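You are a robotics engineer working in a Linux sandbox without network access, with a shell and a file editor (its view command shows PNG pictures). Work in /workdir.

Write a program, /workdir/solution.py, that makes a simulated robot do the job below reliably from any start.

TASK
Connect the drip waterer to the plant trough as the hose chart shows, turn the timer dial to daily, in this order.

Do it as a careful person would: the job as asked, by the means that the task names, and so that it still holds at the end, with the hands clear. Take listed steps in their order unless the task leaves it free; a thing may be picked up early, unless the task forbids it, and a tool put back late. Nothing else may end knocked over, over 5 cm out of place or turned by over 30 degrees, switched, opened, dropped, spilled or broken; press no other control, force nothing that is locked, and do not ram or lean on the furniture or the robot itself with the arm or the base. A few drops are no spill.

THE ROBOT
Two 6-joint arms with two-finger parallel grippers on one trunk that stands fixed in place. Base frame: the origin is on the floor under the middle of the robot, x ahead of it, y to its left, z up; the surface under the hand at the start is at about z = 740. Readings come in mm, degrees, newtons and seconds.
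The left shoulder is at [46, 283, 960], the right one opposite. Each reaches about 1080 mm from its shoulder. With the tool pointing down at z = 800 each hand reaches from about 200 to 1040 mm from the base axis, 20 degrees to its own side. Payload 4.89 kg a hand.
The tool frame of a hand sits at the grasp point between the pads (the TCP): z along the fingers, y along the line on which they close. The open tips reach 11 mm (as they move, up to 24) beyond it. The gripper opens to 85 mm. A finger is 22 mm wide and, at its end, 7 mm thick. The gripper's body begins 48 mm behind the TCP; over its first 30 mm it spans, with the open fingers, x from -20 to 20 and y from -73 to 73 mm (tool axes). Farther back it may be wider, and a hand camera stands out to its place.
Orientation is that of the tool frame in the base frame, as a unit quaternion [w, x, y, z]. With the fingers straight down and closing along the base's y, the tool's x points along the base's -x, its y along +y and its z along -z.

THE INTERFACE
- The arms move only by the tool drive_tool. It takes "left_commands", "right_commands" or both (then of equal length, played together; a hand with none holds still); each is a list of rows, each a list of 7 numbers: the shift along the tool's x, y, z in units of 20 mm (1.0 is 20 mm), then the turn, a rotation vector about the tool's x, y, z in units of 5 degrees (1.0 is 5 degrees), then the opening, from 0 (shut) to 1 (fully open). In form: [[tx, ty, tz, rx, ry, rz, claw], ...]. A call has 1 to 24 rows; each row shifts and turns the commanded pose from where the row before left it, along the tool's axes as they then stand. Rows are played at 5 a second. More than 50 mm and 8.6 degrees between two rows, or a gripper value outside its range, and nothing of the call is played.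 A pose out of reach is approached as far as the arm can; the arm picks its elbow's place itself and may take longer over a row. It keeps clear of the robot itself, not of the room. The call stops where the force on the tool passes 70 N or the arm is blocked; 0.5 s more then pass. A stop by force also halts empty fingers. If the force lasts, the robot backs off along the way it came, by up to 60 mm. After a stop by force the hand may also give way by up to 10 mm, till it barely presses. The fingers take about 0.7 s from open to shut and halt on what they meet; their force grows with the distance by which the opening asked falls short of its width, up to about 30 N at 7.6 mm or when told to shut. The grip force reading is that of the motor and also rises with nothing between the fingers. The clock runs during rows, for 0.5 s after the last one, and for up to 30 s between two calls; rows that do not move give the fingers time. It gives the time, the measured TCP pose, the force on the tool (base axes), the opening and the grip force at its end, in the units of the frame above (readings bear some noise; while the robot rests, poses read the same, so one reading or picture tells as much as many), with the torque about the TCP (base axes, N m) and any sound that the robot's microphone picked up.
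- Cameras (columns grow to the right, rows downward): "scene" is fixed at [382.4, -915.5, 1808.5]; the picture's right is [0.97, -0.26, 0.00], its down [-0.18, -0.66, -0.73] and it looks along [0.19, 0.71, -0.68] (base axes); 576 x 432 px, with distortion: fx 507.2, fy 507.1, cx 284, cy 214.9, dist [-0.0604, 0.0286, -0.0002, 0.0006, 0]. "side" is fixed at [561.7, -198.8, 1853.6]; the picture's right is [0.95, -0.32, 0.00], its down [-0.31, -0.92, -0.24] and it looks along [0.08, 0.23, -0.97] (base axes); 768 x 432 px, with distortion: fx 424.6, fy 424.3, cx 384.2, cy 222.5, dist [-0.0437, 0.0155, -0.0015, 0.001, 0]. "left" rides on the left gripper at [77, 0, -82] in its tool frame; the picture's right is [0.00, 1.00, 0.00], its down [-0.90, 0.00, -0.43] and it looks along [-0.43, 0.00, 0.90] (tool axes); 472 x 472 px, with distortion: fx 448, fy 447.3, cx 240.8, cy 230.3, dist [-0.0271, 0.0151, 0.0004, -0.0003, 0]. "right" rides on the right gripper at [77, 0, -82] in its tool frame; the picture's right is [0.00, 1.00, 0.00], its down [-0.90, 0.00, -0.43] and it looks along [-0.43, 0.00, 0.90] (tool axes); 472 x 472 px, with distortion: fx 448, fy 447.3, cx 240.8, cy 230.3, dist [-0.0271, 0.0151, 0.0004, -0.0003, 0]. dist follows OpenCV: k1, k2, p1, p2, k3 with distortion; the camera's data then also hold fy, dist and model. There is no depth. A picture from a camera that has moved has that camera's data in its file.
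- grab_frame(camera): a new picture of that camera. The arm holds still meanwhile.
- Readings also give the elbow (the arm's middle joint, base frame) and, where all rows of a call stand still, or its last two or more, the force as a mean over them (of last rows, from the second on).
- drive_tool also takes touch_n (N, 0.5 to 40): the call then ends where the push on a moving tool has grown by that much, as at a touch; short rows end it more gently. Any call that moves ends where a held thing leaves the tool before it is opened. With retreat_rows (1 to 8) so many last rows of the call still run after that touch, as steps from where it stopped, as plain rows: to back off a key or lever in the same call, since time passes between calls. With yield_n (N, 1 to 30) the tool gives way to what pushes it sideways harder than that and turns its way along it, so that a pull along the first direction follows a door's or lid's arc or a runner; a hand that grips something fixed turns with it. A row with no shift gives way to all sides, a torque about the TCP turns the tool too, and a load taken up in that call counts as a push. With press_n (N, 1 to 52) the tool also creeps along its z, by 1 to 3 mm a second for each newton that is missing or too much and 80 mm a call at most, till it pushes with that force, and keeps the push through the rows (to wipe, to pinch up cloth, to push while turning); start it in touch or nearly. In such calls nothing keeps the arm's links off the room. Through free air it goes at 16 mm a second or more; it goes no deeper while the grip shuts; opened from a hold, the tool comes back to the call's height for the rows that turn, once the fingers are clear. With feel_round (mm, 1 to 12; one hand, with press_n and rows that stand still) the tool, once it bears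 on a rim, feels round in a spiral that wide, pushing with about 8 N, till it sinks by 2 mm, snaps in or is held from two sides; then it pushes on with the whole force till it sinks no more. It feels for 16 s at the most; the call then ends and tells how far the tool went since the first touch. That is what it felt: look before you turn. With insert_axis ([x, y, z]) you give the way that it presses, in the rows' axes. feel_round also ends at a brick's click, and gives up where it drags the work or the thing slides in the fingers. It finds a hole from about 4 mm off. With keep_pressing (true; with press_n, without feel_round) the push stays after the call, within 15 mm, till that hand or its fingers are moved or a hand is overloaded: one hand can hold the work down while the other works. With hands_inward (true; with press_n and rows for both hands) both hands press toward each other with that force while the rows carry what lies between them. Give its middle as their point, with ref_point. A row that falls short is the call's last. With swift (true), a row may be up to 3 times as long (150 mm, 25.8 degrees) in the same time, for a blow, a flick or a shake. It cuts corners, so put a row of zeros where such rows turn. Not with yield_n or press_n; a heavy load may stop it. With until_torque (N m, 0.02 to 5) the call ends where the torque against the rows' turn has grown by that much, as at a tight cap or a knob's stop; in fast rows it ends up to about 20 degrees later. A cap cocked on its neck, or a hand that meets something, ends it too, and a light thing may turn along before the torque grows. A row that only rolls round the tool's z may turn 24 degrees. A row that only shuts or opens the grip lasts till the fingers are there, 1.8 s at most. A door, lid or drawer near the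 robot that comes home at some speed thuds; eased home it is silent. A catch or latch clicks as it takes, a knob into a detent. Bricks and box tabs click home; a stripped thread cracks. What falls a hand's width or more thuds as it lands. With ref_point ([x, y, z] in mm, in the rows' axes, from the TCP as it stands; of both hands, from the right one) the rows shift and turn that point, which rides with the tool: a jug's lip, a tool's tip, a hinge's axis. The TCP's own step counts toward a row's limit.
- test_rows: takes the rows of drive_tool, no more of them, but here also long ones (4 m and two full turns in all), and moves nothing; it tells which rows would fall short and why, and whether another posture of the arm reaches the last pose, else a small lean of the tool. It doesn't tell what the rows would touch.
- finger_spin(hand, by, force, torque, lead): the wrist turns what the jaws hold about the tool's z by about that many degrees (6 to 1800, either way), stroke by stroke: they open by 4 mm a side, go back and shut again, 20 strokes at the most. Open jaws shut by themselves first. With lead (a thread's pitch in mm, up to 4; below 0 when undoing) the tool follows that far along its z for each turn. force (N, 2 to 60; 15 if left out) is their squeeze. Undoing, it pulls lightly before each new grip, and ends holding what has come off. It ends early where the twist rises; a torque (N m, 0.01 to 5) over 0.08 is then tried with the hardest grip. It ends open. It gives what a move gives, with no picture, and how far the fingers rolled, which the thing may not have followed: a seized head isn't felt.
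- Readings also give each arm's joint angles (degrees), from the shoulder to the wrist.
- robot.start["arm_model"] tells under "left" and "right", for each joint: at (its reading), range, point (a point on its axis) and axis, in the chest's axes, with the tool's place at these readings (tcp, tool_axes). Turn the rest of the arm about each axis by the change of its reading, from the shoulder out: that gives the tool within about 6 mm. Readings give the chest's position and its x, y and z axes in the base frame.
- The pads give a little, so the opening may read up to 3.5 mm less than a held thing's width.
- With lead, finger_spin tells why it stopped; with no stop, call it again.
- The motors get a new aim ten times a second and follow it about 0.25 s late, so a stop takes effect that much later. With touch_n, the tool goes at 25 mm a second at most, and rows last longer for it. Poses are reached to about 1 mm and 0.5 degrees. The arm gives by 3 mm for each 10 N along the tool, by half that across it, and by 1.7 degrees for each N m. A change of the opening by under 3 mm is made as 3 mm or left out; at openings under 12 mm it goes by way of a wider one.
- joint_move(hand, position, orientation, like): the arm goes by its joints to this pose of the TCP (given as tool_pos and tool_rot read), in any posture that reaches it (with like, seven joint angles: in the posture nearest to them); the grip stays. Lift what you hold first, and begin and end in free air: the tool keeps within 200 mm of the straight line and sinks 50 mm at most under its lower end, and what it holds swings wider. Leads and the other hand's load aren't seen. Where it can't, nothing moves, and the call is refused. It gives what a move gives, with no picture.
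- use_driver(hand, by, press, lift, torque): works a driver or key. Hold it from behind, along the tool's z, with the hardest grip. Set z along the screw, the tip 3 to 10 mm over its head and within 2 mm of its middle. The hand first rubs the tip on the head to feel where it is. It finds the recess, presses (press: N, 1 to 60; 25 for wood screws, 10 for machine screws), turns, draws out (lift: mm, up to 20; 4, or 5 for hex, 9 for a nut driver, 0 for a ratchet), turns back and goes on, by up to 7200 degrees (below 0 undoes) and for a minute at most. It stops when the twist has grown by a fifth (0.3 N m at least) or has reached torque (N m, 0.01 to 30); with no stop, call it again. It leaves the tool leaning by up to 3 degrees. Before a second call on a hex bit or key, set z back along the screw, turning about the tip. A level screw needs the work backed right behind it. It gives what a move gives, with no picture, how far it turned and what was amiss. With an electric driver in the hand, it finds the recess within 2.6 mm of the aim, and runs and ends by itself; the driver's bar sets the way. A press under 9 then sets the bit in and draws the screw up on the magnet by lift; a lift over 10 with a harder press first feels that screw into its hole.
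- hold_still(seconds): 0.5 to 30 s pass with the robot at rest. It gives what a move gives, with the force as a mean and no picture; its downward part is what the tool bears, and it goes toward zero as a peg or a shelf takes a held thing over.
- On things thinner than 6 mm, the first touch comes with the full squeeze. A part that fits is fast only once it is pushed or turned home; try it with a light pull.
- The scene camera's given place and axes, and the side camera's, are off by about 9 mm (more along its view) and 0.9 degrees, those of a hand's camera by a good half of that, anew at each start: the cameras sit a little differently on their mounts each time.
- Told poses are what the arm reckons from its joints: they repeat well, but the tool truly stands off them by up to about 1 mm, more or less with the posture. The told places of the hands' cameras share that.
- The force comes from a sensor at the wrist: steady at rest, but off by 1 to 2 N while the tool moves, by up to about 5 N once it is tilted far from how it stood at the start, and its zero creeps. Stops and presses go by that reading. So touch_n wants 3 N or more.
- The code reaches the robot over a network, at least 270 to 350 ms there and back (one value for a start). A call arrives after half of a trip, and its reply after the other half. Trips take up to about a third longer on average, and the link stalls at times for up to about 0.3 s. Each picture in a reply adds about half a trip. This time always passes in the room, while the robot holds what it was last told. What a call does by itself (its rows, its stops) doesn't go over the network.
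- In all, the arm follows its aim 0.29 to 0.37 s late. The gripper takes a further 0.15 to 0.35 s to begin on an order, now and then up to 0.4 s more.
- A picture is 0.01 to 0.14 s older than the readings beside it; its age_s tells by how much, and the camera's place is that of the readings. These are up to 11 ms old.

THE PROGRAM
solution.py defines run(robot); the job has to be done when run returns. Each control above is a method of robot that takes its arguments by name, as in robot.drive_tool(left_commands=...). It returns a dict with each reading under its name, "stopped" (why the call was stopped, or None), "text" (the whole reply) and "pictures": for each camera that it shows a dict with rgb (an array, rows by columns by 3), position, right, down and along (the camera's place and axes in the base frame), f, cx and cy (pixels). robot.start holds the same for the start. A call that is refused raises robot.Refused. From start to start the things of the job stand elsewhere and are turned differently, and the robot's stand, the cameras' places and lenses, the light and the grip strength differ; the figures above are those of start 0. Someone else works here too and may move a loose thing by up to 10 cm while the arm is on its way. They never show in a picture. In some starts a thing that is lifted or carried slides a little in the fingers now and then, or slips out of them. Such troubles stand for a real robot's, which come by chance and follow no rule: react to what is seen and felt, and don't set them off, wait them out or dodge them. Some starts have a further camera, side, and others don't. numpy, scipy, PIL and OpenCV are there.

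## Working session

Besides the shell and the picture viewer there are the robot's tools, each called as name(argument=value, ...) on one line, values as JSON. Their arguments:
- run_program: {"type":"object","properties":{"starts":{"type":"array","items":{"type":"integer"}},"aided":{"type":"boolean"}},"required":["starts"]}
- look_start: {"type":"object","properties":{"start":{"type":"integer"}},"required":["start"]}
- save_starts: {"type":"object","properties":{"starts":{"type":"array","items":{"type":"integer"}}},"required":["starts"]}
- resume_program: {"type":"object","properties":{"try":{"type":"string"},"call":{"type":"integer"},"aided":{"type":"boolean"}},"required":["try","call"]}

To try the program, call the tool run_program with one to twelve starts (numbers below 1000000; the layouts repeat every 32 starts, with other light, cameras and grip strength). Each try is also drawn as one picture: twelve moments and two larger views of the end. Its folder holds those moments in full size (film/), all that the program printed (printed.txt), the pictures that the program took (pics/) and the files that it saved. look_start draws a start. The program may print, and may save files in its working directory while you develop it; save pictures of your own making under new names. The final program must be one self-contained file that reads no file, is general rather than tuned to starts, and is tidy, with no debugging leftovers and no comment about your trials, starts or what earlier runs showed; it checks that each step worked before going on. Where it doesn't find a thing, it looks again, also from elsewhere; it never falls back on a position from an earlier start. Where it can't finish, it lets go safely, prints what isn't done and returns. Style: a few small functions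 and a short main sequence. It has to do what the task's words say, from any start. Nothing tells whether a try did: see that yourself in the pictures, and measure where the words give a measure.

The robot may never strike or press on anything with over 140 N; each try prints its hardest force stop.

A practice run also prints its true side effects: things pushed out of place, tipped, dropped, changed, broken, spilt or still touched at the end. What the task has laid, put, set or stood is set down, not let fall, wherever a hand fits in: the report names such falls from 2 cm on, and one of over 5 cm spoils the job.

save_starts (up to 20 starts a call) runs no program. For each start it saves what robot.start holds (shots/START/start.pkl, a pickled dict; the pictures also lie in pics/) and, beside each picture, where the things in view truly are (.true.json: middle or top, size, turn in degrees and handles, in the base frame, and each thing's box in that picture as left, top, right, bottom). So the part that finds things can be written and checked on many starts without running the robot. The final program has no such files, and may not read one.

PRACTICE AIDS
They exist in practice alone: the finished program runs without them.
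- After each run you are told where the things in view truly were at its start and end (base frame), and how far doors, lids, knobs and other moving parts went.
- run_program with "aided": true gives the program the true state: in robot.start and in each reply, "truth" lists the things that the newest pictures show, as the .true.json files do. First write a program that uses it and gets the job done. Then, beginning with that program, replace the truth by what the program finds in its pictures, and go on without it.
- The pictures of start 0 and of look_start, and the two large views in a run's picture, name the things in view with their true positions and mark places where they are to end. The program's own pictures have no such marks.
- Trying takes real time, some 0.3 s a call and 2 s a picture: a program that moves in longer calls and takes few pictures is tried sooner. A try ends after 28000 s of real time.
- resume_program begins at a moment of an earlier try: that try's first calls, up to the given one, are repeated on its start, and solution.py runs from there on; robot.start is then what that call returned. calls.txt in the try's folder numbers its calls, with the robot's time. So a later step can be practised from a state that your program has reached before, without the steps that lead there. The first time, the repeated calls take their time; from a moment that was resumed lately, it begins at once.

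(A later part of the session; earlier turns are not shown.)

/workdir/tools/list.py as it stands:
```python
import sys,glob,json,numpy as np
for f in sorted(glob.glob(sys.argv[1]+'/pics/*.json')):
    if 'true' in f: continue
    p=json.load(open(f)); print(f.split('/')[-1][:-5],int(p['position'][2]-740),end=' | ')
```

```bash
cd /workdir && sed -n 420,860p main.py
```

```text
        place, agree = fit_outline(view, edge, lambda p: connector_solids([*p[:2], z], p[2]), start,
                                   np.array([5.0, 5.0, 20.0]))
        body = connector_solids([*place[:2], z], place[2])[0]
        filled = mask[view.covered(body) > 0].mean() if view.shows(view.project(body), 0).all() else 0
        print('   connector', place.round(1), round(agree.mean(), 2), round(float(filled), 2))  #D
        if agree.mean() > 0.65 and filled > 0.75:
            found.append((agree.mean() * filled, place))
    places = [place for _, place in sorted(found, key=lambda item: -item[0])]
    return [place for rank, place in enumerate(places) if all(np.hypot(*(place - p)[:2]) > 35 for p in places[:rank])]


def held_connector(view, pose, colour, expected):
    """How a connector sits in the fingers: its middle ahead, left and up of the tips, and its pitch.

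    It is fitted by the contrast across its edges, as its glossy sides mirror the colours round it."""
    image = cv2.GaussianBlur(np.sqrt(view.picture["rgb"].astype(np.float32)), (0, 0), 0.6)
    weights = np.r_[[0.5] * 3, [1.5] * 3, np.ones(len(EDGES) - 6)]  # the port's hole can pass for the nose

    def fit(seats):
        seats = np.atleast_2d(seats)
        pitched = Rotation.from_euler("y", -seats[:, 3:], degrees=True).as_matrix()
        points = np.einsum("sij,epj->sepi", pitched, EDGES) + seats[:, None, None, :3]
        pixels = view.project(points @ hand_axes(pose).T + pose[:3])
        across = (pixels[:, :, -1:] - pixels[:, :, :1])[..., ::-1] * [1, -1]
        across /= np.linalg.norm(across, axis=-1, keepdims=True)
        sides = [cv2.remap(image, side.reshape(len(seats), -1, 2).astype(np.float32), None, cv2.INTER_LINEAR)
                 for side in (pixels + across, pixels - across)]
        contrast = np.linalg.norm((sides[0] - sides[1]).reshape(*pixels.shape[:3], 3).mean(2), axis=-1)
        return np.average(np.log1p(contrast), 1, weights) - (((seats - expected) / [25, 15, 10, 55]) ** 2).sum(1)

    grid = corners([np.arange(-8, 8, 0.25), np.arange(-3, 3.5, 0.5), [0], np.arange(-18, 19, 2)]) + expected
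    start = grid[np.argmax(fit(grid))]
    simplex = start + np.vstack([np.zeros(4), np.diag([0.3, 0.3, 0.3, 1.0])])
    best = minimize(lambda seat: -fit(seat)[0], start, method="Nelder-Mead", options={"initial_simplex": simplex})
    body = connector_solids(shifted(pose, *best.x[:3])[:3], pose[3], best.x[3])[0]
    print('   held', colour, 'expected', expected.round(1), 'seat', best.x.round(1), round(-best.fun, 2), round(float(np.median(fit(grid))), 2), view.fill(colour, body).round(2))  #D
    if view.fill(colour, body) < 0.45 or -best.fun < 0.4:
        raise Trouble(f"the {colour} connector does not sit straight in the fingers")
    return best.x


def in_port(view, device, colour):
    """Whether the hose's connector shows at its port; where that is out of sight, whether it has clicked."""
    body = connector_solids(device.port(colour, BODY_FRONT + 2), device.place[2])[0]
    print('   in_port', colour, view.shows(view.project(body)).all(), view.fill(colour, body).round(2))  #D
    return view.fill(colour, body) > 0.5 or (colour in device.clicked and not view.shows(view.project(body)).all())


def dial_setting(view, waterer):
    """The dial's middle, and how far its red mark is turned clockwise from OFF."""
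    top = waterer.world(DIAL)
    near = view.covered(top + prism((0, 27))[:, [1, 2, 0]])
    marks = blobs(view.mask("red") & near, 30)
    if not marks:
        raise Trouble("the dial's mark is not in sight")
    middle, sides, angle = cv2.minAreaRect(view.cast(marks[0], top[2])[:, :2].astype(np.float32))
    pointing = wrap(angle + 90 * (sides[1] > sides[0]), bearing(middle - top[:2]), 180.0)
    print('   dial', (np.r_[middle, top[2]] - top) @ axes_of(pointing), sides, wrap(waterer.place[2] + 90 - pointing))  #D
    return top, wrap(waterer.place[2] + 90 - pointing)


# ---------------------------------------------------------------- moving

class Hand:
    """One arm with its gripper and camera."""

    def __init__(self, robot, side):
        self.robot, self.side, self.reading = robot, side, robot.start
        self.base = (np.array(robot.start["arm_model"][side]["point"][0]) + robot.start["chest position"])[:2]
        self.mount = np.zeros(6)
        self.opening, self.heading = WIDE, 0.0
        self.origin = None  # where it took what it holds
        self.idle = False  # its camera could not be calibrated

    def __getitem__(self, name):
        return np.array(self.reading[f"{self.side}_{name}"], float)

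    def axes(self):
        return Rotation.from_quat(np.roll(self["tool_rot"], -1)).as_matrix()

    def pose(self):
        heading, roll, pitch = Rotation.from_matrix(self.axes()).as_euler("ZXY", degrees=True)
        return pose_at(self["tool_pos"] + TIP * self.axes()[:, 2], wrap(heading, self.heading), wrap(180 - pitch), roll)

    def rows(self, steps):
        place, axes, rows = self["tool_pos"], self.axes(), []
        for step, turned in zip(steps, tool_axes(steps)):
            tcp = step[:3] - TIP * turned[:, 2]
            turn = Rotation.from_matrix(axes.T @ turned).as_rotvec(degrees=True)
            rows.append([*((tcp - place) @ axes / 20).tolist(), *(turn / 5).tolist(), self.opening / WIDE])
            place, axes = tcp, turned
        return rows

    def still(self, count):
        return [[0.0] * 6 + [self.opening / WIDE]] * count

    def drive(self, rows, **options):
        """Plays the rows; returns why they were stopped, or None."""
        for first in range(0, len(rows), 24):
            self.reading = self.robot.drive_tool(**{f"{self.side}_commands": rows[first:first + 24]}, **options)
            extra = [l for l in self.reading['text'].split('\n') if not l.startswith(('left_', 'right_', 'left j', 'right j', 'clock', 'chest', 'stops so'))]  #D
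            if extra and ('changed by as much' not in str(extra) or 5 < options.get('touch_n', 0) < 12) and extra != ['heard: snap']: print('      ', self.reading['clock'], self.side, self.pose().round(1), self['wrist_force'], str(extra)[:150])  #D
            if self.reading["stopped"]:
                break
        self.heading = wrap(self.pose()[3], self.heading)
        return self.reading["stopped"]

    def move(self, *path, stride=40.0, swing=7.0, **options):
        """Goes through the poses in straight lines."""
        steps = steps_along([self.pose(), *path], stride, swing)
        for part in np.array_split(steps, int(np.ceil(len(steps) / 24))):
            rows, self.heading = self.rows(part), part[len(part) // 2, 3]
            stopped = self.drive(rows, **options)
            if stopped:
                raise Trouble(stopped)
        miss = np.abs(self.pose() - path[-1])
        if miss[:3].max() > 6 or miss[3:].max() > 4:
            raise Trouble(f"the {self.side} hand fell short")

    def way_to(self, pose):
        """The way to a pose over the top of all that stands on the bench, and round the arm's own base."""
        rise, above = (at_height(end, max(end[2], SAFE)) for end in (self.pose(), pose))
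        between = np.linspace(rise, above, 2 + min(int(np.hypot(*(above - rise)[:2]) / 100), 4))[1:-1]
        return [rise, *map(self.within_reach, between), above, pose]

    def go(self, pose):
        """Takes the way over the top, and comes down warily."""
        self.move(*self.way_to(pose)[:-1])
        if pose[2] < SAFE:
            self.move(pose, stride=8.0, touch_n=8)

    def reaches(self, *path):
        """Whether the arm can follow the path with a little reach to spare."""
        path = [path[0], *(displaced(pose, 0.015 * (pose[:2] - self.base)) for pose in path[1:])]
        steps = steps_along([self.pose(), *path], 900.0, 60.0)
        reply = self.robot.test_rows(**{f"{self.side}_commands": self.rows(steps)})
        if f"{self.side} hand would fall short" in reply: print('   test', self.side, np.round(path[-1]), reply['text'].split('(')[1][:70])  #D
        return f"{self.side} hand would fall short" not in reply

    def grip(self, opening):
        self.opening = opening
        self.drive(self.still(2))
        return self["grip_width"]

    def holds(self):
        return self.opening == 0 and self["grip_width"] > 2

    def sink(self, pose):
        """Sinks to the pose, slowly at the end, unless it touches something first; returns the height it got to."""
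        near = shifted(pose, up=8)
        steps = [steps_along([self.pose(), near], 4.0, 7.0), steps_along([near, pose], 1.0, 7.0)]
        self.drive(self.rows(np.vstack(steps)), touch_n=4)
        return self.pose()[2]

    def look(self):
        return View(self.robot.grab_frame(camera=self.side)["pictures"][self.side], self.mount, self.opening)

    def strain(self, point):
        """How far a point lies from where this arm works best."""
        return abs(np.hypot(*(point[:2] - self.base)) - 580)

    def folded(self, pose):
        """Whether, low over the bench, the wrist would come too near to the robot's body."""
        return np.hypot(*(wrist_of(pose)[:2] - self.base)) < 280

    def within_reach(self, pose):
        """The pose, drawn to where the arm is neither stretched out nor folded up."""
        wrist = wrist_of(pose)
        offset = wrist[:2] - self.base
        most = 90 + np.sqrt(max(790 ** 2 - (wrist[2] - 960) ** 2, 0))
        return displaced(pose, offset * (np.clip(np.hypot(*offset), 330, most) / np.hypot(*offset) - 1))

    def make_way(self, point):
        """Waits high up near its own base, swung outward as far as it takes to be clear of the point."""
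        for angle in np.sign(self.base[1]) * np.array([10, 40, 70]):
            pose = shifted(pose_at([*self.base, BENCH + 420], angle), 340)
            if np.hypot(*(pose[:2] - point[:2])) > 520:
                break
        if np.linalg.norm((self.pose() - pose)[:3]) > 20:
            self.go(pose)


def hands_for(hands, point):
    return sorted((hand for hand in hands if not hand.idle), key=lambda hand: hand.strain(point))


def clear_for(hand, hands, point):
    for other in hands:
        if other is not hand:
            other.make_way(point)


def look_down(hands, point, heading, tilt=-10.0, height=460.0):
    """A picture from straight above the point by the hand that is best placed, or None if none gets there."""
    pose = pose_at([*point[:2], BENCH + height], heading, tilt)
    pose[:3] += tool_axes(pose) @ [-77, 0, 82 + TIP]
    for hand in hands_for(hands, pose):
        clear_for(hand, hands, pose)
        if hand.reaches(*hand.way_to(hand.within_reach(pose))):
            hand.opening = WIDE
            hand.go(hand.within_reach(pose))
            return hand.look()
    return None


# ---------------------------------------------------------------- finding the things

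def search_device(hands, device, spots, heading):
    """Looks at the likely spots, then over the whole bench, till the device is found."""
    sweep = [np.array([x, y]) for x in (650.0, 850.0) for y in (250.0, -100.0, -450.0, -750.0)]
    spots = spots[:3] + sweep
    for _ in range(16):
        if not spots:
            break
        ahead = axes_of(heading)[:2, 0]
        spot = spots.pop(0)
        view = look_down(hands, spot - 190 * ahead, heading)
        if view is None:
            continue
        device.place = np.r_[spot - 55 * ahead, heading]
        if locate_device(view, device):
            return
        spots = [seen for seen in likely_spots([view], device)[:1] if np.hypot(*(seen - spot)) > 50] + spots
    raise Trouble(f"the {device.name} was not found")


def relocate(hands, view, device, devices):
    """Updates the device's place from the picture; if it is not there, searches for it and breaks off the step."""
    if view is None or not locate_device(view, device):
        spots = likely_spots([view], device)[:1] if view else []
        search_device(hands, device, spots + [device.world([55, 0, 0])[:2]], bench_heading(devices))
        raise Trouble(f"the {device.name} was not where it had been")


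def find_devices(robot, hands, devices):
    views = [View(picture) for picture in robot.start["pictures"].values()]
    spots = [likely_spots(views, device) for device in devices]
    heading = 0.0
    if all(spots):
        first, second = (found[0] for found in spots)
        heading = wrap(bearing(first - second) + 90, bearing(first + second), 180.0)
    for device, found in zip(devices, spots):
        search_device(hands, device, found, heading)
    for device in devices:
        device.outward = -np.sign(device.local(other_than(device, devices).world([0, 0, 0]))[1])


def calibrate(hand, hands, device, devices):
    """Finds how the hand's camera sits on its mount, from several pictures of a device's ports."""
    clear_for(hand, hands, device.place)
    sightings = []
    for turn, out, height, tilt in ((0, 130, 260, 5), (30, 85, 185, 15), (-30, 85, 185, 15), (0, 60, 80, 20)):
        pose = shifted(pose_at(device.world([0, 0, height]), device.place[2] + turn, tilt), -out)
        if clearance(pose, devices) > 25 and hand.reaches(*hand.way_to(pose)):
            hand.go(pose)
            view = hand.look()
            holes = {colour: find_hole(view, device, colour, 20.0) for colour in CHART}
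            sightings += [(view.picture, colour, pixel) for colour, pixel in holes.items() if pixel is not None]
    if len(sightings) < 6:
        raise Trouble(f"the ports of the {device.name} were not seen")

    def residuals(values):
        errors = [View(picture, values[:6]).project(device.port(colour, place=values[6:])) - pixel
                  for picture, colour, pixel in sightings]
        return np.r_[np.ravel(errors) / 0.5, values[:3] / [4, 4, 8], values[3:6] / 0.4]

    fit = least_squares(residuals, np.r_[np.zeros(6), device.place], loss="soft_l1", f_scale=2.0)
    print('CALIB', hand.side, fit.x.round(2), 'was', device.place.round(1), len(sightings), 'rms', np.sqrt(np.mean(fit.fun[:-6] ** 2)).round(2) / 2)  #D
    hand.mount, device.place = fit.x[:6], fit.x[6:]


def prepare(hand, hands, devices):
    """Calibrates a hand at the device on its side. If that fails for one hand, the other works alone."""
    device = max(devices, key=lambda device: device.place[1] * hand.base[1])
    for _ in range(2):
        try:
            return calibrate(hand, hands, device, devices)
        except MISHAPS as trouble:
            print(f"Looking again: {trouble}.")
            search_device(hands, device, [device.world([55, 0, 0])[:2]], bench_heading(devices))
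    hand.idle = True
    if all(other.idle for other in hands):
        raise Trouble("neither hand's camera could be calibrated")


@dataclass
class Hose:
    points: np.ndarray = field(default_factory=lambda: np.zeros((0, 3)))
    end: np.ndarray = None  # x, y and heading of its loose connector on the side in question
    in_port: bool = False


def loose_end(view, mask, colour, device, devices):
    """The connector in the picture that belongs into this device, or None."""
    other = other_than(device, devices)
    ends = find_connectors(view, mask)
    if colour in other.clicked:
        plugged = view.cast(view.project(other.port(colour, BODY_FRONT)), BENCH + RADIUS)[0]
        ends = [end for end in ends if np.hypot(*(end - plugged)[:2]) > 30]
    else:
        ends = [end for end in ends if np.hypot(*(end - device.place)[:2]) < np.hypot(*(end - other.place)[:2]) + 150]
    return min(ends, key=lambda end: np.hypot(*(end - device.place)[:2]), default=None)


def look_before(hands, device, devices, out, aside, turn, tilt):
    """A picture from above the bench before the device, or None."""
    heading = bench_heading(devices)
    point = device.world([0, 0, 0]) + axes_of(heading) @ [-out, aside * device.outward, 0]
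    return look_down(hands, point, heading + turn * device.outward, tilt)


def survey(hands, device, devices):
    """Looks at the device and the hoses before it, from more places while loose ends are missing."""
    view = look_before(hands, device, devices, 160, 40, 0, -10)
    relocate(hands, view, device, devices)
    hoses = {colour: Hose(in_port=in_port(view, device, colour)) for colour in CHART}
    device.clicked = {colour for colour in device.clicked if hoses[colour].in_port}
    loose = [colour for colour in CHART if not hoses[colour].in_port]
    for elsewhere in (None, (130, 90, 90, -5), (230, -80, 0, -15)):
        view = look_before(hands, device, devices, *elsewhere) if elsewhere else view
        for colour, hose in hoses.items() if view else ():
            mask = bench_mask(view, colour, devices)
            hose.points = np.vstack([hose.points, hose_points(view, mask)])
            if colour in loose and hose.end is None:
                hose.end = loose_end(view, mask, colour, device, devices)
        seen = [hoses[colour].end is not None for colour in loose]
        if all(seen) or (elsewhere and any(seen)):
            break
    return hoses


def other_hoses(hoses, colour):
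    """The points of the other hoses, with their connectors' dark noses."""
    others = [hose for name, hose in hoses.items() if name != colour]
    noses = [prism((19, 3), (NOSE_TIP, 3)) @ axes_of(hose.end[2]).T + [*hose.end[:2], BENCH]
             for hose in others if hose.end is not None]
    return np.vstack([hose.points for hose in others] + noses)


# ---------------------------------------------------------------- picking up and carrying

def grasp_pose(place, tilt, about):
    """The pose in which the lowest corner of the fingers meets the bench beside a thing at (x, y, heading)."""
    return pose_at([*place[:2], BENCH + 11 * abs(np.sin(np.radians(tilt)))], wrap(place[2], about), tilt)


def connector_grasp(end, tilt, about):
    return shifted(grasp_pose(end, tilt, about), -3.5)


def look_closely(hand, pose, colour, devices, opening=NARROW):
    """Hovers over a grasp; returns the picture, the mask of this hose and the points of the others."""
    hand.opening = opening
    hand.go(shifted(pose, up=75))
    view = hand.look()
    others = np.vstack([hose_points(view, bench_mask(view, name, devices)) for name in CHART if name != colour])
    return view, bench_mask(view, colour, devices), others


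def close_on(hand, least):
    """Shuts the fingers on a connector or a hose, which has to be at least this thick."""
    hand.origin = hand.pose()
    held = hand.grip(0.0)
    print('   held width', held)  #D
    if not least - 3.5 < held < 2 * RADIUS + 2:
        hand.grip(NARROW + 5)
        raise Trouble("the grasp missed")


def pinch(hand, grasp, least):
    """Feels for the bench, and takes what lies on it between the fingers."""
    hand.move(shifted(grasp, up=17), stride=15.0)
    touched = hand.sink(shifted(grasp, up=-4))
    print('   pinch: touched', round(touched - grasp[2], 1))  #D
    if touched > grasp[2] + 3.5:
        raise Trouble("the fingers came down on something")
    if touched < grasp[2] - 3.3 and least < RADIUS:  # no bench here: the hose droops over its edge
        hand.sink(shifted(grasp, up=-25))
    else:
        hand.move(at_height(grasp, max(touched, grasp[2] - 1) + 1.5))
    close_on(hand, least)


def low_path(hand, start, goal, devices):
    """A way at carrying height that keeps the hand and a held connector clear of the devices, or None."""
    def gap(pose):
        nose = shifted(pose, NOSE_TIP + 3, up=12)[:3]
        return min(clearance(pose, devices), *(device.distance(nose) for device in devices))

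    start, goal = (at_height(end, CARRY + 0.25 * abs(end[5])) for end in (start, goal))
    least = min(12.0, gap(start) - 1, gap(goal) - 1)
    bench = axes_of(bench_heading(devices))[:2, :2]
    lasts = (0, 0), (-40, 0), (-30, 35), (-30, -35), (-70, 50), (-70, -50)
    for last, first in itertools.product(lasts, (0, -30, 30, -60, -110)):
        path = [start, displaced(start, bench @ [first, 0]), displaced(goal, bench @ last), goal]
        if all(not hand.folded(step) and gap(step) > least for step in steps_along(path, 15.0, 8.0)):
            return path
    return None


def carry(hand, goal, devices):
    """Carries a hose low over the others to above the goal, and stops where it snags."""
    path = low_path(hand, hand.pose(), goal, devices)
    if path is None:
        raise Trouble("there is no clear way for the hose")
    hand.move(*path, stride=12.0, swing=5.0, touch_n=9)


def set_down(hand):
    """Sets down what the hand holds, and lifts the open fingers."""
    pose = hand.pose()
    if hand.holds() and pose[2] > BENCH + 10:
        hand.sink(shifted(grasp_pose(pose[[0, 1, 3]], pose[4], pose[3]), up=1.5))
    if hand.opening == 0:
        hand.grip(NARROW)
    hand.move(hand.way_to(hand.pose())[0], stride=25.0)


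def put_back(hand, devices):
    """Carries what the hand holds back to where it was taken."""
    if hand.holds() and np.hypot(*(hand.pose() - hand.origin)[:2]) > 5:
        carry(hand, hand.origin, devices)


def let_go(hands, devices):
    """Frees both hands safely, as far as that can be done."""
    for hand in hands:
        for step in (lambda: put_back(hand, devices), lambda: set_down(hand)):
            try:
                step()
            except (Trouble, hand.robot.Refused) as trouble:
                print(f"While letting go: {trouble}.")


# ---------------------------------------------------------------- plugging

def before_port(device, colour, out, tilt, roll):
    return pose_at(device.port(colour, out), device.place[2], tilt, roll)


def approaches(device, colour, devices):
```

```bash
cd /workdir && sed -n 860,1260p main.py
```

```text
def approaches(device, colour, devices):
    """Poses from which to aim at a port, the plainest first. They lean away where the other device stands close."""
    poses, lacks = [], []
    for roll, tilt, (out, up) in itertools.product((0, 20, 30, 42), (15, 25, 9), ((90, 13), (58, 0))):
        poses.append(shifted(before_port(device, colour, out, tilt, -roll * device.outward), up=up))
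        home = shifted(poses[-1], out - 17, up=-up - 3.5)
        beside = clearance(np.linspace(poses[-1], home, 6), [other_than(device, devices)])
        lacks.append(max(12 - beside, 3 * (3 - clearance(home, [device])), 0))
    return [pose for pose, lack in zip(poses, lacks) if lack < min(lacks) + 1][:8]


def plan_plug(hands, hoses, colour, device, devices):
    """The hand, grasp and approach with which this hose's loose end can be plugged in as it lies, or None."""
    end = hoses[colour].end
    if end is None:
        return None
    goals = approaches(device, colour, devices)
    for hand, goal in itertools.product(hands_for(hands, (end + device.place) / 2), goals):
        grasp = connector_grasp(end, goal[4], device.place[2])
        room, gap = finger_room(grasp, other_hoses(hoses, colour)), clearance(grasp, devices)
        if hand is hands_for(hands, (end + device.place) / 2)[0] and np.all(goal == approaches(device, colour, devices)[0]): print('   plan', colour, hand.side, grasp.round(), 'room', round(room, 1), 'gap', round(gap, 1))  #D
        path = room > 1 and gap > 8 and hand.strain(grasp) < 450 and low_path(hand, grasp, goal, devices)
        if path:
            clear_for(hand, hands, grasp)
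            home = before_port(device, colour, -5.0, *goal[4:])
            if hand.reaches(*hand.way_to(shifted(grasp, 10, up=-5)), *path, home, shifted(home, -40, up=150)):
                print('   PLUG', colour, hand.side, 'goal', device.local(goal[:3]).round(), goal[4:])  #D
                return hand, grasp, goal
    return None


def pick_connector(hand, grasp, colour, devices):
    """Takes a connector after a close look at it; returns how it sits in the fingers."""
    view, mask, others = look_closely(hand, grasp, colour, devices)
    ends = [connector_grasp(end, grasp[4], grasp[3]) for end in find_connectors(view, mask)]
    ends = [end for end in ends if np.hypot(*(end - grasp)[:2]) < 20 and abs(end[3] - grasp[3]) < 25]
    if not ends or finger_room(ends[0], others) < -1 or clearance(ends[0], devices) < 4:
        raise Trouble(f"the {colour} connector does not lie free where it was seen")
    print('   close look', (ends[0] - grasp).round(1), 'room', round(finger_room(ends[0], others), 1))  #D
    pinch(hand, ends[0], 2 * RADIUS)
    pose = hand.pose()
    return np.array([2.0 + (ends[0] - pose)[:3] @ axes_of(pose[3])[:, 0], 0, BENCH + RADIUS - pose[2], 0])


def draw_out(hands, colour, device, devices):
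    """Takes a connector that hangs in its port without having clicked; returns the hand and the seat in it."""
    grasp = shifted(before_port(device, colour, 22.0, *approaches(device, colour, devices)[0][4:]), up=-3.5)
    hand = hands_for(hands, grasp)[0]
    clear_for(hand, hands, grasp)
    hand.opening = NARROW
    hand.go(shifted(grasp, up=25))
    hand.sink(grasp)
    close_on(hand, 2 * RADIUS)
    hand.origin = before_port(device, colour, 130.0, grasp[4], 0.0)
    hand.move(shifted(grasp, -30), stride=4.0)
    return hand, np.array([5.0, 0, 3.5, 0])


def aim(hand, seat, colour, device, roll, gap, pitch=0.0):
    """Looks at the port and the held connector, and brings its nose to this gap before the hole."""
    view, pose = hand.look(), hand.pose()
    seat = held_connector(view, pose, colour, seat)
    pixel = find_hole(view, device, colour, 9.0 if gap > 10 else 6.0)
    if pixel is None:
        raise Trouble(f"the {device.ports[colour]} port is not where it was seen")
    device.place[:2] += (view.cast(pixel, BENCH + PORT_HEIGHT)[0] - device.port(colour))[:2]
    tilt = pose[4] - seat[3] + pitch
    if not 6 < tilt < 38 or seat[0] < -2.5:
        raise Trouble(f"the {colour} connector has slid too far in the fingers")
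    offset = Rotation.from_euler("y", seat[3] - pitch, degrees=True).apply(seat[:3])
    nose = offset + NOSE_TIP * np.array([np.cos(np.radians(pitch)), 0, np.sin(np.radians(pitch))])
    hand.move(shifted(before_port(device, colour, gap, tilt, roll), *-nose), stride=12.0, swing=4.0)
    return np.r_[offset[0], 0, offset[2], pitch]


def push_home(hand, seat, colour, device):
    """Pushes the nose into the hole till it clicks; where it jams, draws back and tries another pitch."""
    roll = hand.pose()[5]
    seat = aim(hand, seat, colour, device, roll, 16.0)
    for pitch, force in ((0, 19), (0, 21), (2, 22), (-2, 22), (0, 24)):
        seat = aim(hand, seat, colour, device, roll, 3.0, pitch)
        start = hand.pose()
        hand.drive(hand.rows(steps_along([start, shifted(start, 21)], 1.2, 7.0)), touch_n=force)
        went = (hand.pose() - start)[:3] @ axes_of(start[3])[:, 0]
        print('   PUSH', colour, device.name, pitch, force, 'tilt', start[4:].round(1), 'went', round(went, 1), hand.reading.get('heard'), ((hand.pose() - start)[:3] @ axes_of(start[3])).round(1), hand['wrist_force'])  #D
        if "heard" in hand.reading and went > 11 and hand.holds():
            device.clicked.add(colour)
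            hand.grip(NARROW)
            return hand.move(shifted(hand.pose(), -15, up=45), stride=15.0)
        hand.move(shifted(start, -13), stride=4.0)
    raise Trouble(f"the {colour} connector did not click into the {device.name}")


def plug(hand, grasp, goal, colour, device, devices):
    seat = pick_connector(hand, grasp, colour, devices)
    carry(hand, goal, devices)
    hand.move(goal, stride=5.0, touch_n=9)
    push_home(hand, seat, colour, device)


# ---------------------------------------------------------------- freeing an end that can't be grasped

@dataclass
class Way:
    """A way to take a hose."""
    grasp: np.ndarray
    along: float  # from the hose's end
    skew: float  # of the fingers against the hose
    opening: float
    high: bool = False  # by the upper half of its connector, above a hose that lies beside it
    bundled: bool = False  # together with a hose that lies beside it

    def is_free(self, grasp, others, devices, margin):
        room = finger_room(grasp, others, 9.0 if self.high else self.opening + FINGERS, self.opening * self.bundled)
        return room > margin - 2 and clearance(grasp, devices) > margin + 3

    def cost(self, heading):
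        return (self.along + 50 * self.high + 220 * self.bundled + 1.2 * abs(self.skew) + 0.3 * self.grasp[4]
                + 0.05 * abs(self.grasp[3] - heading))


def hose_at(points, near):
    """The middle of the hose nearest to a point, as (x, y, heading)."""
    tree = cKDTree(points)
    middle = points[tree.query(np.r_[near[:2], points[0, 2]])[1]]
    for _ in range(2):
        piece = points[tree.query_ball_point(middle, 12.0)]
        middle = piece.mean(0)
    return np.r_[middle[:2], bearing(np.linalg.svd(piece - middle, full_matrices=False)[2][0])]


def ways_to_take(points, end, heading, also_high):
    """Ways to take a hose, those near its end and square to it first."""
    distance = np.hypot(*(points - end)[:, :2].T)
    ways = [Way(grasp_pose(end + [0, 0, turn], 0, heading), 0, 0, 22.0, True) for turn in (0, 180) if also_high]
    for along in [0, *range(40, 400, 12)]:
        ring = points[np.abs(distance - along) < 3]
        if len(ring) < 5:
            continue
        place = hose_at(points, ring[np.argmin(np.abs(ring - np.median(ring, axis=0)).sum(1))]) if along else end
        width = 2 * (HOSE_RADIUS if along else RADIUS)
        for skew, turn, tilt in itertools.product((0, 25, -25, 45, -45), (0, 180), (0, 25)):
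            opening = 22 * abs(np.tan(np.radians(skew))) + width / np.cos(np.radians(skew)) + 10
            ways.append(Way(grasp_pose(place + [0, 0, turn + skew], tilt, heading), along, skew, opening))
        ways += [Way(grasp_pose(place + [0, 0, turn], 0, heading), along, 0, 42.0, bundled=True)
                 for turn in (0, 180) if along]
    ways = [way for way in ways if way.opening < 45 and abs(way.grasp[3] - heading) < 140]
    return sorted(ways, key=lambda way: way.cost(heading))


def best_shift(hands, way, end, others, device, devices):
    """Where to lay the grasped hose so that its end comes to lie free, within reach and turned to the port."""
    heading, best = bench_heading(devices), (-np.inf, None)
    follows, tangent, deepest = np.exp(-way.along / 220), axes_of(end[2])[:, 0], EDGE - 70 - 30 * way.bundled
    for ahead, aside, turn in itertools.product(range(-160, 177, 16), range(-100, 1, 20), (-30, -15, 0, 15, 30)):
        shift = axes_of(heading) @ [ahead, aside * device.outward, 0]
        laid = displaced(way.grasp, shift, turn - way.skew)
        rigid = shift + (axes_of(turn) - np.eye(3)) @ (end - way.grasp[:3])
        moved = end + np.r_[(follows * rigid + (1 - follows) * (shift @ tangent) * tangent)[:2], follows * turn]
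        after = connector_grasp(moved, 15.0, heading)
        farthest = np.array([laid[:3], end + rigid + 40 * axes_of(turn) @ tangent])
        score = (3 * min(finger_room(after, others), 20) + min(finger_room(laid, others), 5)
                 - max(min(hand.strain(after) for hand in hands) - 240, 0)
                 - 2 * max(depth(farthest, devices).max() - deepest, 0)
                 - 0.5 * max(abs(after[3] - heading) - 80, 0) - 0.1 * abs(ahead) - 0.2 * abs(aside) - 0.3 * abs(turn))
        if score + 80 > best[0] and np.hypot(ahead, aside) > 25 and clearance(laid, devices) > 10:
            best = max(best, (score + 2 * min(clearance(after, devices), 40), laid), key=lambda item: item[0])
    return best[1]


def pick_hose(hand, way, colour, devices):
    view, mask, others = look_closely(hand, way.grasp, colour, devices, way.opening)
    points = hose_points(view, mask)
    if len(points) < 100:
        raise Trouble(f"the {colour} hose is not where it was seen")
    place = hose_at(points, way.grasp)
    seen = np.r_[place[:2], way.grasp[2:]]
    print('   close hose', (seen - way.grasp).round(1), wrap(place[2] + way.skew - seen[3], 0, 180).round(), finger_room(seen, others, way.opening + FINGERS).round(1), clearance(seen, devices).round(1))  #D
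    if (np.hypot(*(seen - way.grasp)[:2]) > 15 or abs(wrap(place[2] + way.skew - seen[3], 0, 180)) > 25
            or not way.is_free(seen, others, devices, 0)):
        raise Trouble(f"the {colour} hose does not lie free where it was seen")
    if not way.high:
        return pinch(hand, seen, 2 * HOSE_RADIUS)
    hand.move(shifted(seen, up=22), stride=15.0)
    got = hand.sink(shifted(seen, up=7))
    print('   high: got to', round(got - BENCH, 1))  #D
    return close_on(hand, 2 * RADIUS)


def hangs(hose, device, devices):
    """Whether the hose's loose end was not found and the hose goes on over the bench's edge."""
    beyond = depth(hose.points, devices) > EDGE - 25
    outward = hose.points @ axes_of(bench_heading(devices))[:, 1] * device.outward
    return hose.end is None and beyond.sum() > 60 and outward[beyond].max() > outward.max() - 100


def loose_part(hose, colour, device, devices):
    """The points by which a hose may be taken, and their end."""
    points, other = hose.points, other_than(device, devices)
    if colour in other.clicked:
        points = points[np.hypot(*(points - other.port(colour))[:, :2].T) > 160]
    if hose.end is None:
        points = points[depth(points, devices) < EDGE - 15 * (device.misses[colour] % 5)]
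    if len(points) < 100:
        raise Trouble(f"the {colour} hose was not found")
    if hose.end is not None:
        return points, hose.end
    onward = bench_heading(devices) + (135 if hangs(hose, device, devices) else 90) * device.outward
    end = hose_at(points, points[np.argmax(points @ axes_of(onward)[:, 0])])
    return points, np.r_[end[:2], wrap(end[2], onward, 180.0)]


def swing_in(way, end, device, devices):
    """The path that lifts a hanging hose, as far as a plugged end allows, and turns it along the devices."""
    heading, out = bench_heading(devices), max(depth(way.grasp, devices), 150)
    turn = wrap(heading + 70 * device.outward - wrap(way.grasp[3] - way.skew, end[2], 180.0))
    laid = displaced(way.grasp, (out - 120) * axes_of(heading)[:, 0], turn)
    top = at_height(laid, BENCH + PORT_HEIGHT + np.sqrt(out ** 2 - 120 ** 2))
    return [at_height(way.grasp, CARRY), np.r_[top[:3], way.grasp[3:]], top, at_height(laid, CARRY)]


def shift_hose(hand, way, path, colour, devices):
    """Takes a hose along the path and sets it down. If it snags, it is to be put only part of the way back."""
    pick_hose(hand, way, colour, devices)
    try:
        hand.move(*path, stride=12.0, swing=5.0, touch_n=7)
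    except Trouble:
        hand.origin = (hand.origin + 2 * hand.pose()) / 3
        raise
    set_down(hand)


def free_end(hands, hoses, colour, device, devices):
    """Takes a hose at or near its end and lays that end where it can be grasped for plugging."""
    points, end = loose_part(hoses[colour], colour, device, devices)
    others, skipped = other_hoses(hoses, colour), 2 * (device.misses[colour] - 1)
    ends_near = sum(hose.end is not None and np.hypot(*(hose.end - end)[:2]) < 36 for hose in hoses.values())
    also_high = hoses[colour].end is not None and ends_near == 1 and device.tries[colour] % 2 == 1
    ways = ways_to_take(points, end, bench_heading(devices), also_high)
    ways = (way for way in ways if way.is_free(way.grasp, others, devices, 3))
    for way in itertools.islice(ways, skipped, skipped + 12):
        swing = hangs(hoses[colour], device, devices) and swing_in(way, end, device, devices)
        laid = swing[-1] if swing else best_shift(hands, way, end, others, device, devices)
        if laid is None or clearance(laid, devices) < 10:
            continue
        for hand in hands_for(hands, way.grasp):
            path = hand.strain(way.grasp) < 420 and (swing or low_path(hand, way.grasp, laid, devices))
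            if path:
                clear_for(hand, hands, way.grasp)
                if hand.reaches(*hand.way_to(shifted(way.grasp, up=-5)), *path, laid, shifted(laid, up=150)):
                    print('   SHIFT', colour, hand.side, way.grasp.round(), way.along, way.skew, 'high' * way.high, 'bundled' * way.bundled, laid.round(), 'end', end.round(), 'swing' * bool(swing))  #D
                    return shift_hose(hand, way, path, colour, devices)
    raise Trouble(f"the {colour} hose can't be taken anywhere")


# ---------------------------------------------------------------- the job

def urgency(hose, colour, device, devices):
    """Low for the hose that should go in first; under 55, the others have to wait for it.

    Plugged hoses bulge toward the bench's edge and push others that way, so what lies far out goes first.
    Else a hose's first end goes early if it lies close before the ports, where plugged hoses would cover it."""
    if hangs(hose, device, devices):
        return -600.0
    if abs(approaches(device, colour, devices)[0][5]) > 25:  # the leaning hand needs the next port empty
        return -500.0
    if hose.end is None:
        return 300.0
    if depth(hose.end, devices) > EDGE - 35:
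        return -depth(hose.end, devices)
    if colour in other_than(device, devices).clicked:
        outer = np.abs(device.local(hose.points)[:, 1] * device.outward - 60) < 60
        return -depth(hose.points[outer] if outer.any() else hose.end, devices).mean()
    local = device.local(np.r_[hose.end[:2], BENCH])[:2]
    half = max(PORTS[name] for name in device.ports.values()) + 40
    return max(box_distance(local, [(-150, 0), (-half, half)]), 0) - local[0] / 3


def next_step(hands, hoses, device, devices):
    """The hose to work on next, and the plan for plugging it in if there is one."""
    ranks = {colour: urgency(hoses[colour], colour, device, devices) for colour in set(CHART) - device.clicked}
    overdue = {colour: max(device.tries[colour] - 5, device.misses[colour] - 3, 0) for colour in ranks}
    waiting = sorted(ranks, key=lambda colour: ranks[colour] + 60 * overdue[colour])
    print('   order', {c: round(ranks[c]) for c in waiting})  #D
    for colour in waiting:
        plan = device.misses[colour] % 4 < 2 and plan_plug(hands, hoses, colour, device, devices)
        if plan:
            return colour, plan
        if ranks[colour] < 55 and not overdue[colour]:
            break
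    return waiting[0], None


def connect_next(hands, hoses, device, devices):
    """Plugs in one loose end, or else lays one where it can be grasped."""
    for colour in set(CHART) - device.clicked:
        if hoses[colour].in_port:
            return push_home(*draw_out(hands, colour, device, devices), colour, device)
    colour, plan = next_step(hands, hoses, device, devices)
    device.tries[colour] += 1
    device.misses[colour] += 1
    if plan:
        plug(*plan, colour, device, devices)
    else:
        free_end(hands, hoses, colour, device, devices)
    device.misses[colour] = 0


def connect(hands, device, devices):
    """Looks at a device's ports and, unless all three hoses are in, takes the next step; true if they are."""
    print('SURVEY', device.name, device.clicked, max(h.reading['clock'] for h in hands))  #D
    hoses = survey(hands, device, devices)
    if len(device.clicked) == len(CHART):
        return True
    connect_next(hands, hoses, device, devices)
    return False


def set_dial(hands, waterer, devices, wanted=90.0):
    """Looks at the dial and, unless its mark points to DAILY, turns it there by its bar; true if it does."""
    view = look_down(hands, waterer.world(DIAL + [-45, -20, 0]), waterer.place[2], -15.0, 400.0)
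    relocate(hands, view, waterer, devices)
    top, setting = dial_setting(view, waterer)
    if abs(setting - wanted) < 6:
        return True
    for hand, turn in itertools.product(hands_for(hands, top), (90, -90)):
        grasp = pose_at(top - 11 * UP, waterer.place[2] + turn - setting)
        turned = displaced(grasp, np.zeros(2), setting - wanted)
        clear_for(hand, hands, top)
        if hand.reaches(*hand.way_to(grasp), turned, shifted(turned, up=50)):
            hand.opening = NARROW + 5
            hand.go(grasp)
            close_on(hand, 10.0)
            hand.move(turned, swing=5.0)
            print('   turned', hand['wrist_force'], hand['ft_torque'])  #D
            hand.grip(NARROW + 5)
            set_down(hand)
            return False
    raise Trouble("the dial is out of reach")


def repeat(times, step, hands, device, devices):
    """Repeats a step till it finds its work done, letting go after any trouble; returns how often it had to act."""
    for count in range(times):
        try:
            if step(hands, device, devices):
                return count
        except (*MISHAPS, hands[0].robot.Refused) as trouble:
            print(f"Trying again: {trouble}.")
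            let_go(hands, devices)
    raise Trouble(f"the work on the {device.name} did not come off")


def run(robot):
    np.set_printoptions(precision=2, suppress=True, linewidth=200)  #D
    hands = [Hand(robot, "left"), Hand(robot, "right")]
    devices = waterer, trough = make_devices()
    undone = "the hoses are not connected and the timer is not set"
    try:
        find_devices(robot, hands, devices)
        for hand in hands:
            prepare(hand, hands, devices)
        for turn, device in enumerate(devices * 3):
            if repeat(24, connect, hands, device, devices) == 0 and turn > 0:
                break
        undone = "the timer is not at daily"
        repeat(6, set_dial, hands, waterer, devices)
        print("Done: the three hoses are connected and the timer is at daily.")
    except (*MISHAPS, robot.Refused) as trouble:
        print(f"Not done: {undone}, as {trouble}.")
    let_go(hands, devices)
```

```bash
cd /workdir && grep -n -E "hole|held|SURVEY|PLUG|PUSH|CALIB|Trying|locate" runs/023_start53/log.txt | head -120 | cut -c1-170; ls runs/023_start53 runs/023_start53/pics | head -30
```

```text
1:   locate waterer [628.  175.7  64.9  -3.1] moved [17.2 -8.1 16.2] 1.0 656
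2:   locate trough [834.4   1.8  41.3  -0.5] moved [-6.5 20.1 -7.4] 1.0 425
3:   hole LOW 0.96 0.23 [-1.2 -0.8]
4:   hole MID 0.97 0.21 [-1.2 -0.4]
5:   hole HIGH 0.97 0.22 [-1.6 -0.4]
6:   hole LOW 0.97 0.23 [-2.4  2. ]
7:   hole MID 0.97 0.18 [-1.6  2.4]
8:   hole HIGH 0.98 0.22 [-0.8  2.8]
9:   hole LOW 0.98 0.21 [-0.4 -0.4]
10:   hole MID 0.98 0.18 [-0.4 -0.8]
11:   hole HIGH 0.97 0.22 [-1.2 -1.2]
12:   hole LOW 0.99 0.12 [-0.8  1.6]
13:   hole MID 0.99 0.22 [0.  1.6]
14:   hole HIGH 0.99 0.2 [0.4 1.6]
15:CALIB left [  0.21  -2.93   0.55   0.59  -0.38   0.09 627.01 177.06  65.02] was [628.  175.7  64.9] 12 rms 0.085
16:   hole IVY 0.96 0.25 [0.4 1.2]
17:   hole FERN 0.97 0.22 [-2.4  0.8]
18:   hole MOSS 0.96 0.23 [-1.2  0.8]
19:   hole IVY 0.98 0.24 [-1.6 -2. ]
20:   hole FERN 0.97 0.25 [-1.2 -2.8]
21:   hole MOSS 0.98 0.22 [-1.6 -2.4]
22:   hole IVY 0.96 0.28 [3.6 6.8]
23:   hole FERN 0.97 0.19 [-4.4  6.4]
24:   hole MOSS 0.96 0.24 [-0.8  6.4]
25:   hole IVY 0.97 0.22 [0. 0.]
26:   hole FERN 0.92 0.0 [18.8  8.8]
27:   hole MOSS 0.98 0.25 [-2.4  0.4]
28:CALIB right [ -4.84  -0.87  -4.36   0.07   0.33  -0.08 840.65  -4.12  41.27] was [834.4   1.8  41.3] 11 rms 0.11
29:SURVEY waterer set() 63.3
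30:   locate waterer [625.9 178.   65.   -2.1] moved [-1.1  0.9 -0.1] 1.0 646
42:   held width 15.1
43:SURVEY waterer set() 108.8
44:   locate waterer [626.3 177.8  64.9  -1.9] moved [ 0.5 -0.2 -0. ] 1.0 645
53:   PLUG blue left goal [-90. -62.  51.] [15.  0.]
57:   held width 14.9
58:   held blue expected [2.3 0.  3.4 0. ] seat [ 2.4 -0.2  3.5  1.9] 0.75 0.28 0.89
59:   hole HIGH 0.99 0.23 [-0.8  0. ]
60:   held blue expected [2.5 0.  3.4 0. ] seat [ 2.6 -0.2  3.4  0.2] 0.72 0.26 0.91
61:   hole HIGH 0.98 0.28 [ 0.  -0.4]
62:   PUSH blue waterer 0 19 tilt [12.8 -0.2] went 15.8 snap [15.8 -0.7  0.2] [ -3.  -10.1   0.9]
63:SURVEY waterer {'blue'} 158.9
64:   locate waterer [626.4 177.8  65.   -2.1] moved [-0.3  1.   0. ] 1.0 648
72:   PLUG yellow left goal [-90.  62.  51.] [15.  0.]
76:   held width 14.9
77:   held yellow expected [1.6 0.  3.8 0. ] seat [ 2.9 -0.4  3.7  0. ] 0.91 0.3 0.9
78:   hole LOW 0.99 0.23 [-0.8 -0.4]
79:   held yellow expected [2.9 0.  3.7 0. ] seat [ 3.1 -0.3  3.5  0.1] 0.89 0.3 0.91
80:   hole LOW 0.98 0.27 [0. 0.]
81:   PUSH yellow waterer 0 19 tilt [15.   0.1] went 15.3 snap [15.3 -0.2  0.5] [ -7.  -15.   -0.4]
82:SURVEY waterer {'blue', 'yellow'} 204.3
83:   locate waterer [626.4 178.1  64.9  -1.9] moved [-0.5  1.  -0. ] 1.0 645
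90:   PLUG red left goal [-90.   0.  51.] [15.  0.]
94:   held width 14.9
95:   held red expected [2.5 0.  3.7 0. ] seat [ 3.6 -0.2  3.9  1. ] 0.68 0.29 0.83
96:   hole MID 0.98 0.21 [-1.2  0. ]
97:   held red expected [3.6 0.  3.8 0. ] seat [ 3.  -0.4  3.7 -0.1] 0.67 0.27 0.86
98:   hole MID 0.98 0.26 [ 0.4 -0.4]
99:   PUSH red waterer 0 19 tilt [14.1 -0.4] went 15.3 snap [15.3 -0.1  0.4] [ -5.9 -13.5  -0.7]
100:SURVEY waterer {'blue', 'red', 'yellow'} 256.8
101:   locate waterer [626.4 178.2  64.9  -2. ] moved [-0.4  1.1 -0. ] 1.0 648
105:SURVEY trough set() 259.7
106:   locate trough [838.8  -1.6  41.3   0.4] moved [-1.9  2.6  0. ] 1.0 430
116:   PLUG red right goal [-90.  95.  51.] [15. -0.]
120:   held width 14.9
121:   held red expected [2.1 0.  3.5 0. ] seat [4.5 1.4 3.5 1.2] 0.82 0.29 0.87
122:   hole FERN 0.56 0.19 [-3.2  0. ]
123:Trying again: the FERN port is not where it was seen.
124:SURVEY trough set() 335.2
125:   locate trough [839.2  -1.8  41.3   0.5] moved [ 0.4 -0.2 -0. ] 1.0 433
135:   PLUG red right goal [-90.  95.  51.] [15. -0.]
139:   held width 14.9
140:   held red expected [1.7 0.  3.3 0. ] seat [3.9 1.4 3.3 0.4] 0.82 0.29 0.88
141:   hole FERN 0.74 0.19 [-2.4 -0.4]
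142:   held red expected [3.9 0.  3.3 0. ] seat [4.2 1.6 3.2 0.1] 0.83 0.3 0.88
143:   hole FERN 0.98 0.28 [0.4 0. ]
144:   PUSH red trough 0 19 tilt [14.5  0.2] went 15.2 snap [15.2  0.1 -0.6] [-0.3  0.2 -0.4]
145:SURVEY trough {'red'} 395.1
146:   locate trough [839.3  -1.4  41.1   0.4] moved [-1.3  2.8 -0.2] 1.0 417
158:   held width 14.9
159:SURVEY trough {'red'} 433.3
160:   locate trough [838.5  -1.2  41.2   0.4] moved [-0.8  0.2  0.1] 1.0 418
169:   PLUG yellow right goal [-90. -95.  51.] [15. -0.]
173:   held width 14.9
174:   held yellow expected [1.8 0.  3.9 0. ] seat [4.4 0.8 3.8 0.3] 0.98 0.31 0.93
175:   hole IVY 0.58 0.21 [-3.2  0.4]
176:Trying again: the IVY port is not where it was seen.
177:SURVEY trough {'red'} 485.7
178:   locate trough [838.8  -1.6  41.2   0.3] moved [ 0.3 -0.4  0. ] 1.0 408
187:   PLUG yellow right goal [-90. -95.  51.] [15. -0.]
191:   held width 14.9
192:   held yellow expected [2.1 0.  3.4 0. ] seat [ 5.   1.5  3.3 -0.5] 0.99 0.32 0.93
193:   hole IVY 0.67 0.2 [-2.4  0.4]
194:Trying again: the IVY port is not where it was seen.
195:SURVEY trough {'red'} 538.5
196:   locate trough [839.2  -1.3  41.1   0.3] moved [ 0.4  0.3 -0. ] 1.0 411
207:   held width 14.9
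208:SURVEY trough {'red'} 580.2
209:   locate trough [838.8  -1.5  41.1   0.3] moved [-0.4 -0.2  0. ] 1.0 410
218:   PLUG yellow right goal [-90. -95.  51.] [15. -0.]
222:   held width 14.9
223:   held yellow expected [1.2 0.  3.6 0. ] seat [4.  1.7 3.6 0.4] 1.02 0.32 0.93
224:   hole IVY 0.68 0.19 [-2.4  0.4]
225:Trying again: the IVY port is not where it was seen.
226:SURVEY trough {'red'} 634.3
227:   locate trough [839.   -1.6  41.1   0.3] moved [ 0.2 -0.1 -0. ] 1.0 415
236:   PLUG yellow right goal [-90. -95.  51.] [15. -0.]
240:   held width 14.9
241:   held yellow expected [1.6 0.  3.7 0. ] seat [ 4.4  1.2  3.7 -0.2] 0.98 0.32 0.93
242:   hole IVY 0.67 0.18 [-2.4  0.4]
243:Trying again: the IVY port is not where it was seen.
244:SURVEY trough {'red'} 688.4
245:   locate trough [838.7  -1.2  41.1   0.4] moved [-0.2  0.4  0. ] 1.0 414
256:   held width 14.9
257:SURVEY trough {'red'} 729.8
258:   locate trough [838.8  -1.3  41.1   0.4] moved [ 0.  -0.1  0. ] 1.0 415
267:   PLUG yellow right goal [-90. -95.  51.] [15. -0.]
271:   held width 14.9
272:   held yellow expected [2.4 0.  3.4 0. ] seat [4.3 1.6 3.4 0.2] 1.01 0.32 0.92
273:   hole IVY 0.56 0.18 [-3.2  0. ]
274:Trying again: the IVY port is not where it was seen.
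runs/023_start53:
calls.txt
film
film.png
log.txt
pics
printed.txt
solution.py

runs/023_start53/pics:
000_left.json
000_left.png
000_right.json
000_right.png
000_scene.json
000_scene.png
000_side.json
000_side.png
005_left.json
005_left.png
010_right.json
010_right.png
015_left.json
015_left.png
018_left.json
018_left.png
022_left.json
022_left.png
027_left.json
027_left.png
```

```bash
cd /workdir && python3 tools/list.py runs/023_start53 | head -80; cat tools/dev.py; cat tools/pics.py; cat tools/mont.py
```

```text
000_left 525 | 000_right 495 | 000_scene 497 | 000_side 1146 | 005_left 459 | 010_right 458 | 015_left 357 | 018_left 267 | 022_left 266 | 027_left 152 | 032_right 355 | 036_right 266 | 040_right 266 | 045_right 152 | 050_left 458 | 056_left 143 | 071_left 460 | 076_left 159 | 085_left 133 | 087_left 119 | 095_left 460 | 100_left 161 | 109_left 133 | 111_left 116 | 119_left 460 | 124_left 160 | 134_left 133 | 136_left 118 | 144_left 460 | 148_right 457 | 152_right 458 | 156_right 159 | 166_right 132 | 176_right 458 | 180_right 457 | 184_right 158 | 193_right 132 | 195_right 115 | 203_right 459 | 206_right 457 | 211_right 178 | 222_right 457 | 225_right 458 | 229_right 158 | 237_right 132 | 245_right 458 | 249_right 458 | 253_right 158 | 261_right 132 | 269_right 458 | 272_right 458 | 277_right 178 | 289_right 459 | 292_right 459 | 296_right 158 | 304_right 132 | 312_right 459 | 315_right 458 | 320_right 157 | 327_right 133 | 336_right 458 | 339_right 459 | 343_right 178 | 355_right 458 | 358_right 459 | 362_right 157 | 370_right 132 | 378_right 458 | 381_right 458 | 385_right 158 | 393_right 132 | 401_right 457 | 404_right 459 | 409_right 179 | 420_right 459 | 423_right 458 | 428_right 157 | 435_right 132 | 437_right 121 | 444_right 459 | 447_right 457 |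 450_right 459 | 457_right 142 | 468_right 458 | 473_right 159 | 481_right 131 | 491_right 458 | 495_right 159 | 503_right 132 | 513_right 459 | 517_right 178 | 528_right 459 | 532_right 158 | 541_right 132 | 550_right 458 | 554_right 158 | 563_right 132 | 572_right 458 | 576_right 179 | 588_right 458 | 592_right 159 | 600_right 131 | 609_right 458 | 613_right 159 | 621_right 132 | 629_right 457 | 634_right 179 | 645_right 457 | 649_right 158 | 656_right 132 | """solution.py with the debug lines going to log.txt"""
src=open('/workdir/main.py').read()
src='\n'.join(l.replace('print(','dbg(') if l.endswith('#D') else l.replace('print(','both(') for l in src.split('\n'))
src+='''

def dbg(*a):
    with open('log.txt', 'a') as f: print(*a, file=f)


def both(*a):
    dbg(*a); print(*a)
'''
open('/workdir/solution.py','w').write(src)
import json,cv2,numpy as np
def pic(f):
    p=json.load(open(f.replace('.png','.json'))); p['rgb']=cv2.imread(f)[...,::-1].copy(); return p
import sys, cv2, numpy as np
def mont(files,out,cols=3,scale=1.0,label=True):
    ims=[cv2.imread(f) for f in files]
    ims=[cv2.resize(i,None,fx=scale,fy=scale,interpolation=cv2.INTER_CUBIC if scale>1 else cv2.INTER_AREA) for i in ims]
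    h=max(i.shape[0] for i in ims); w=max(i.shape[1] for i in ims)
    rows=(len(ims)+cols-1)//cols
    M=np.zeros((rows*h,cols*w,3),np.uint8)
    for k,i in enumerate(ims):
        if label: cv2.putText(i,'/'.join(files[k].split('/')[-3:]).replace('pics/','').replace('.png',''),(3,12),0,0.4,(255,0,255),1)
        M[k//cols*h:k//cols*h+i.shape[0],k%cols*w:k%cols*w+i.shape[1]]=i
    cv2.imwrite(out,M)
if __name__=='__main__':
    mont(sys.argv[4:],sys.argv[1],int(sys.argv[2]),float(sys.argv[3]))
```

```bash
cd /workdir && P=runs/023_start53/pics && python3 tools/mont.py view/a.png 3 1.2 $P/166_right.png $P/237_right.png $P/193_right.png $P/195_right.png $P/085_left.png $P/045_right.png
```

```text
(no output)
```

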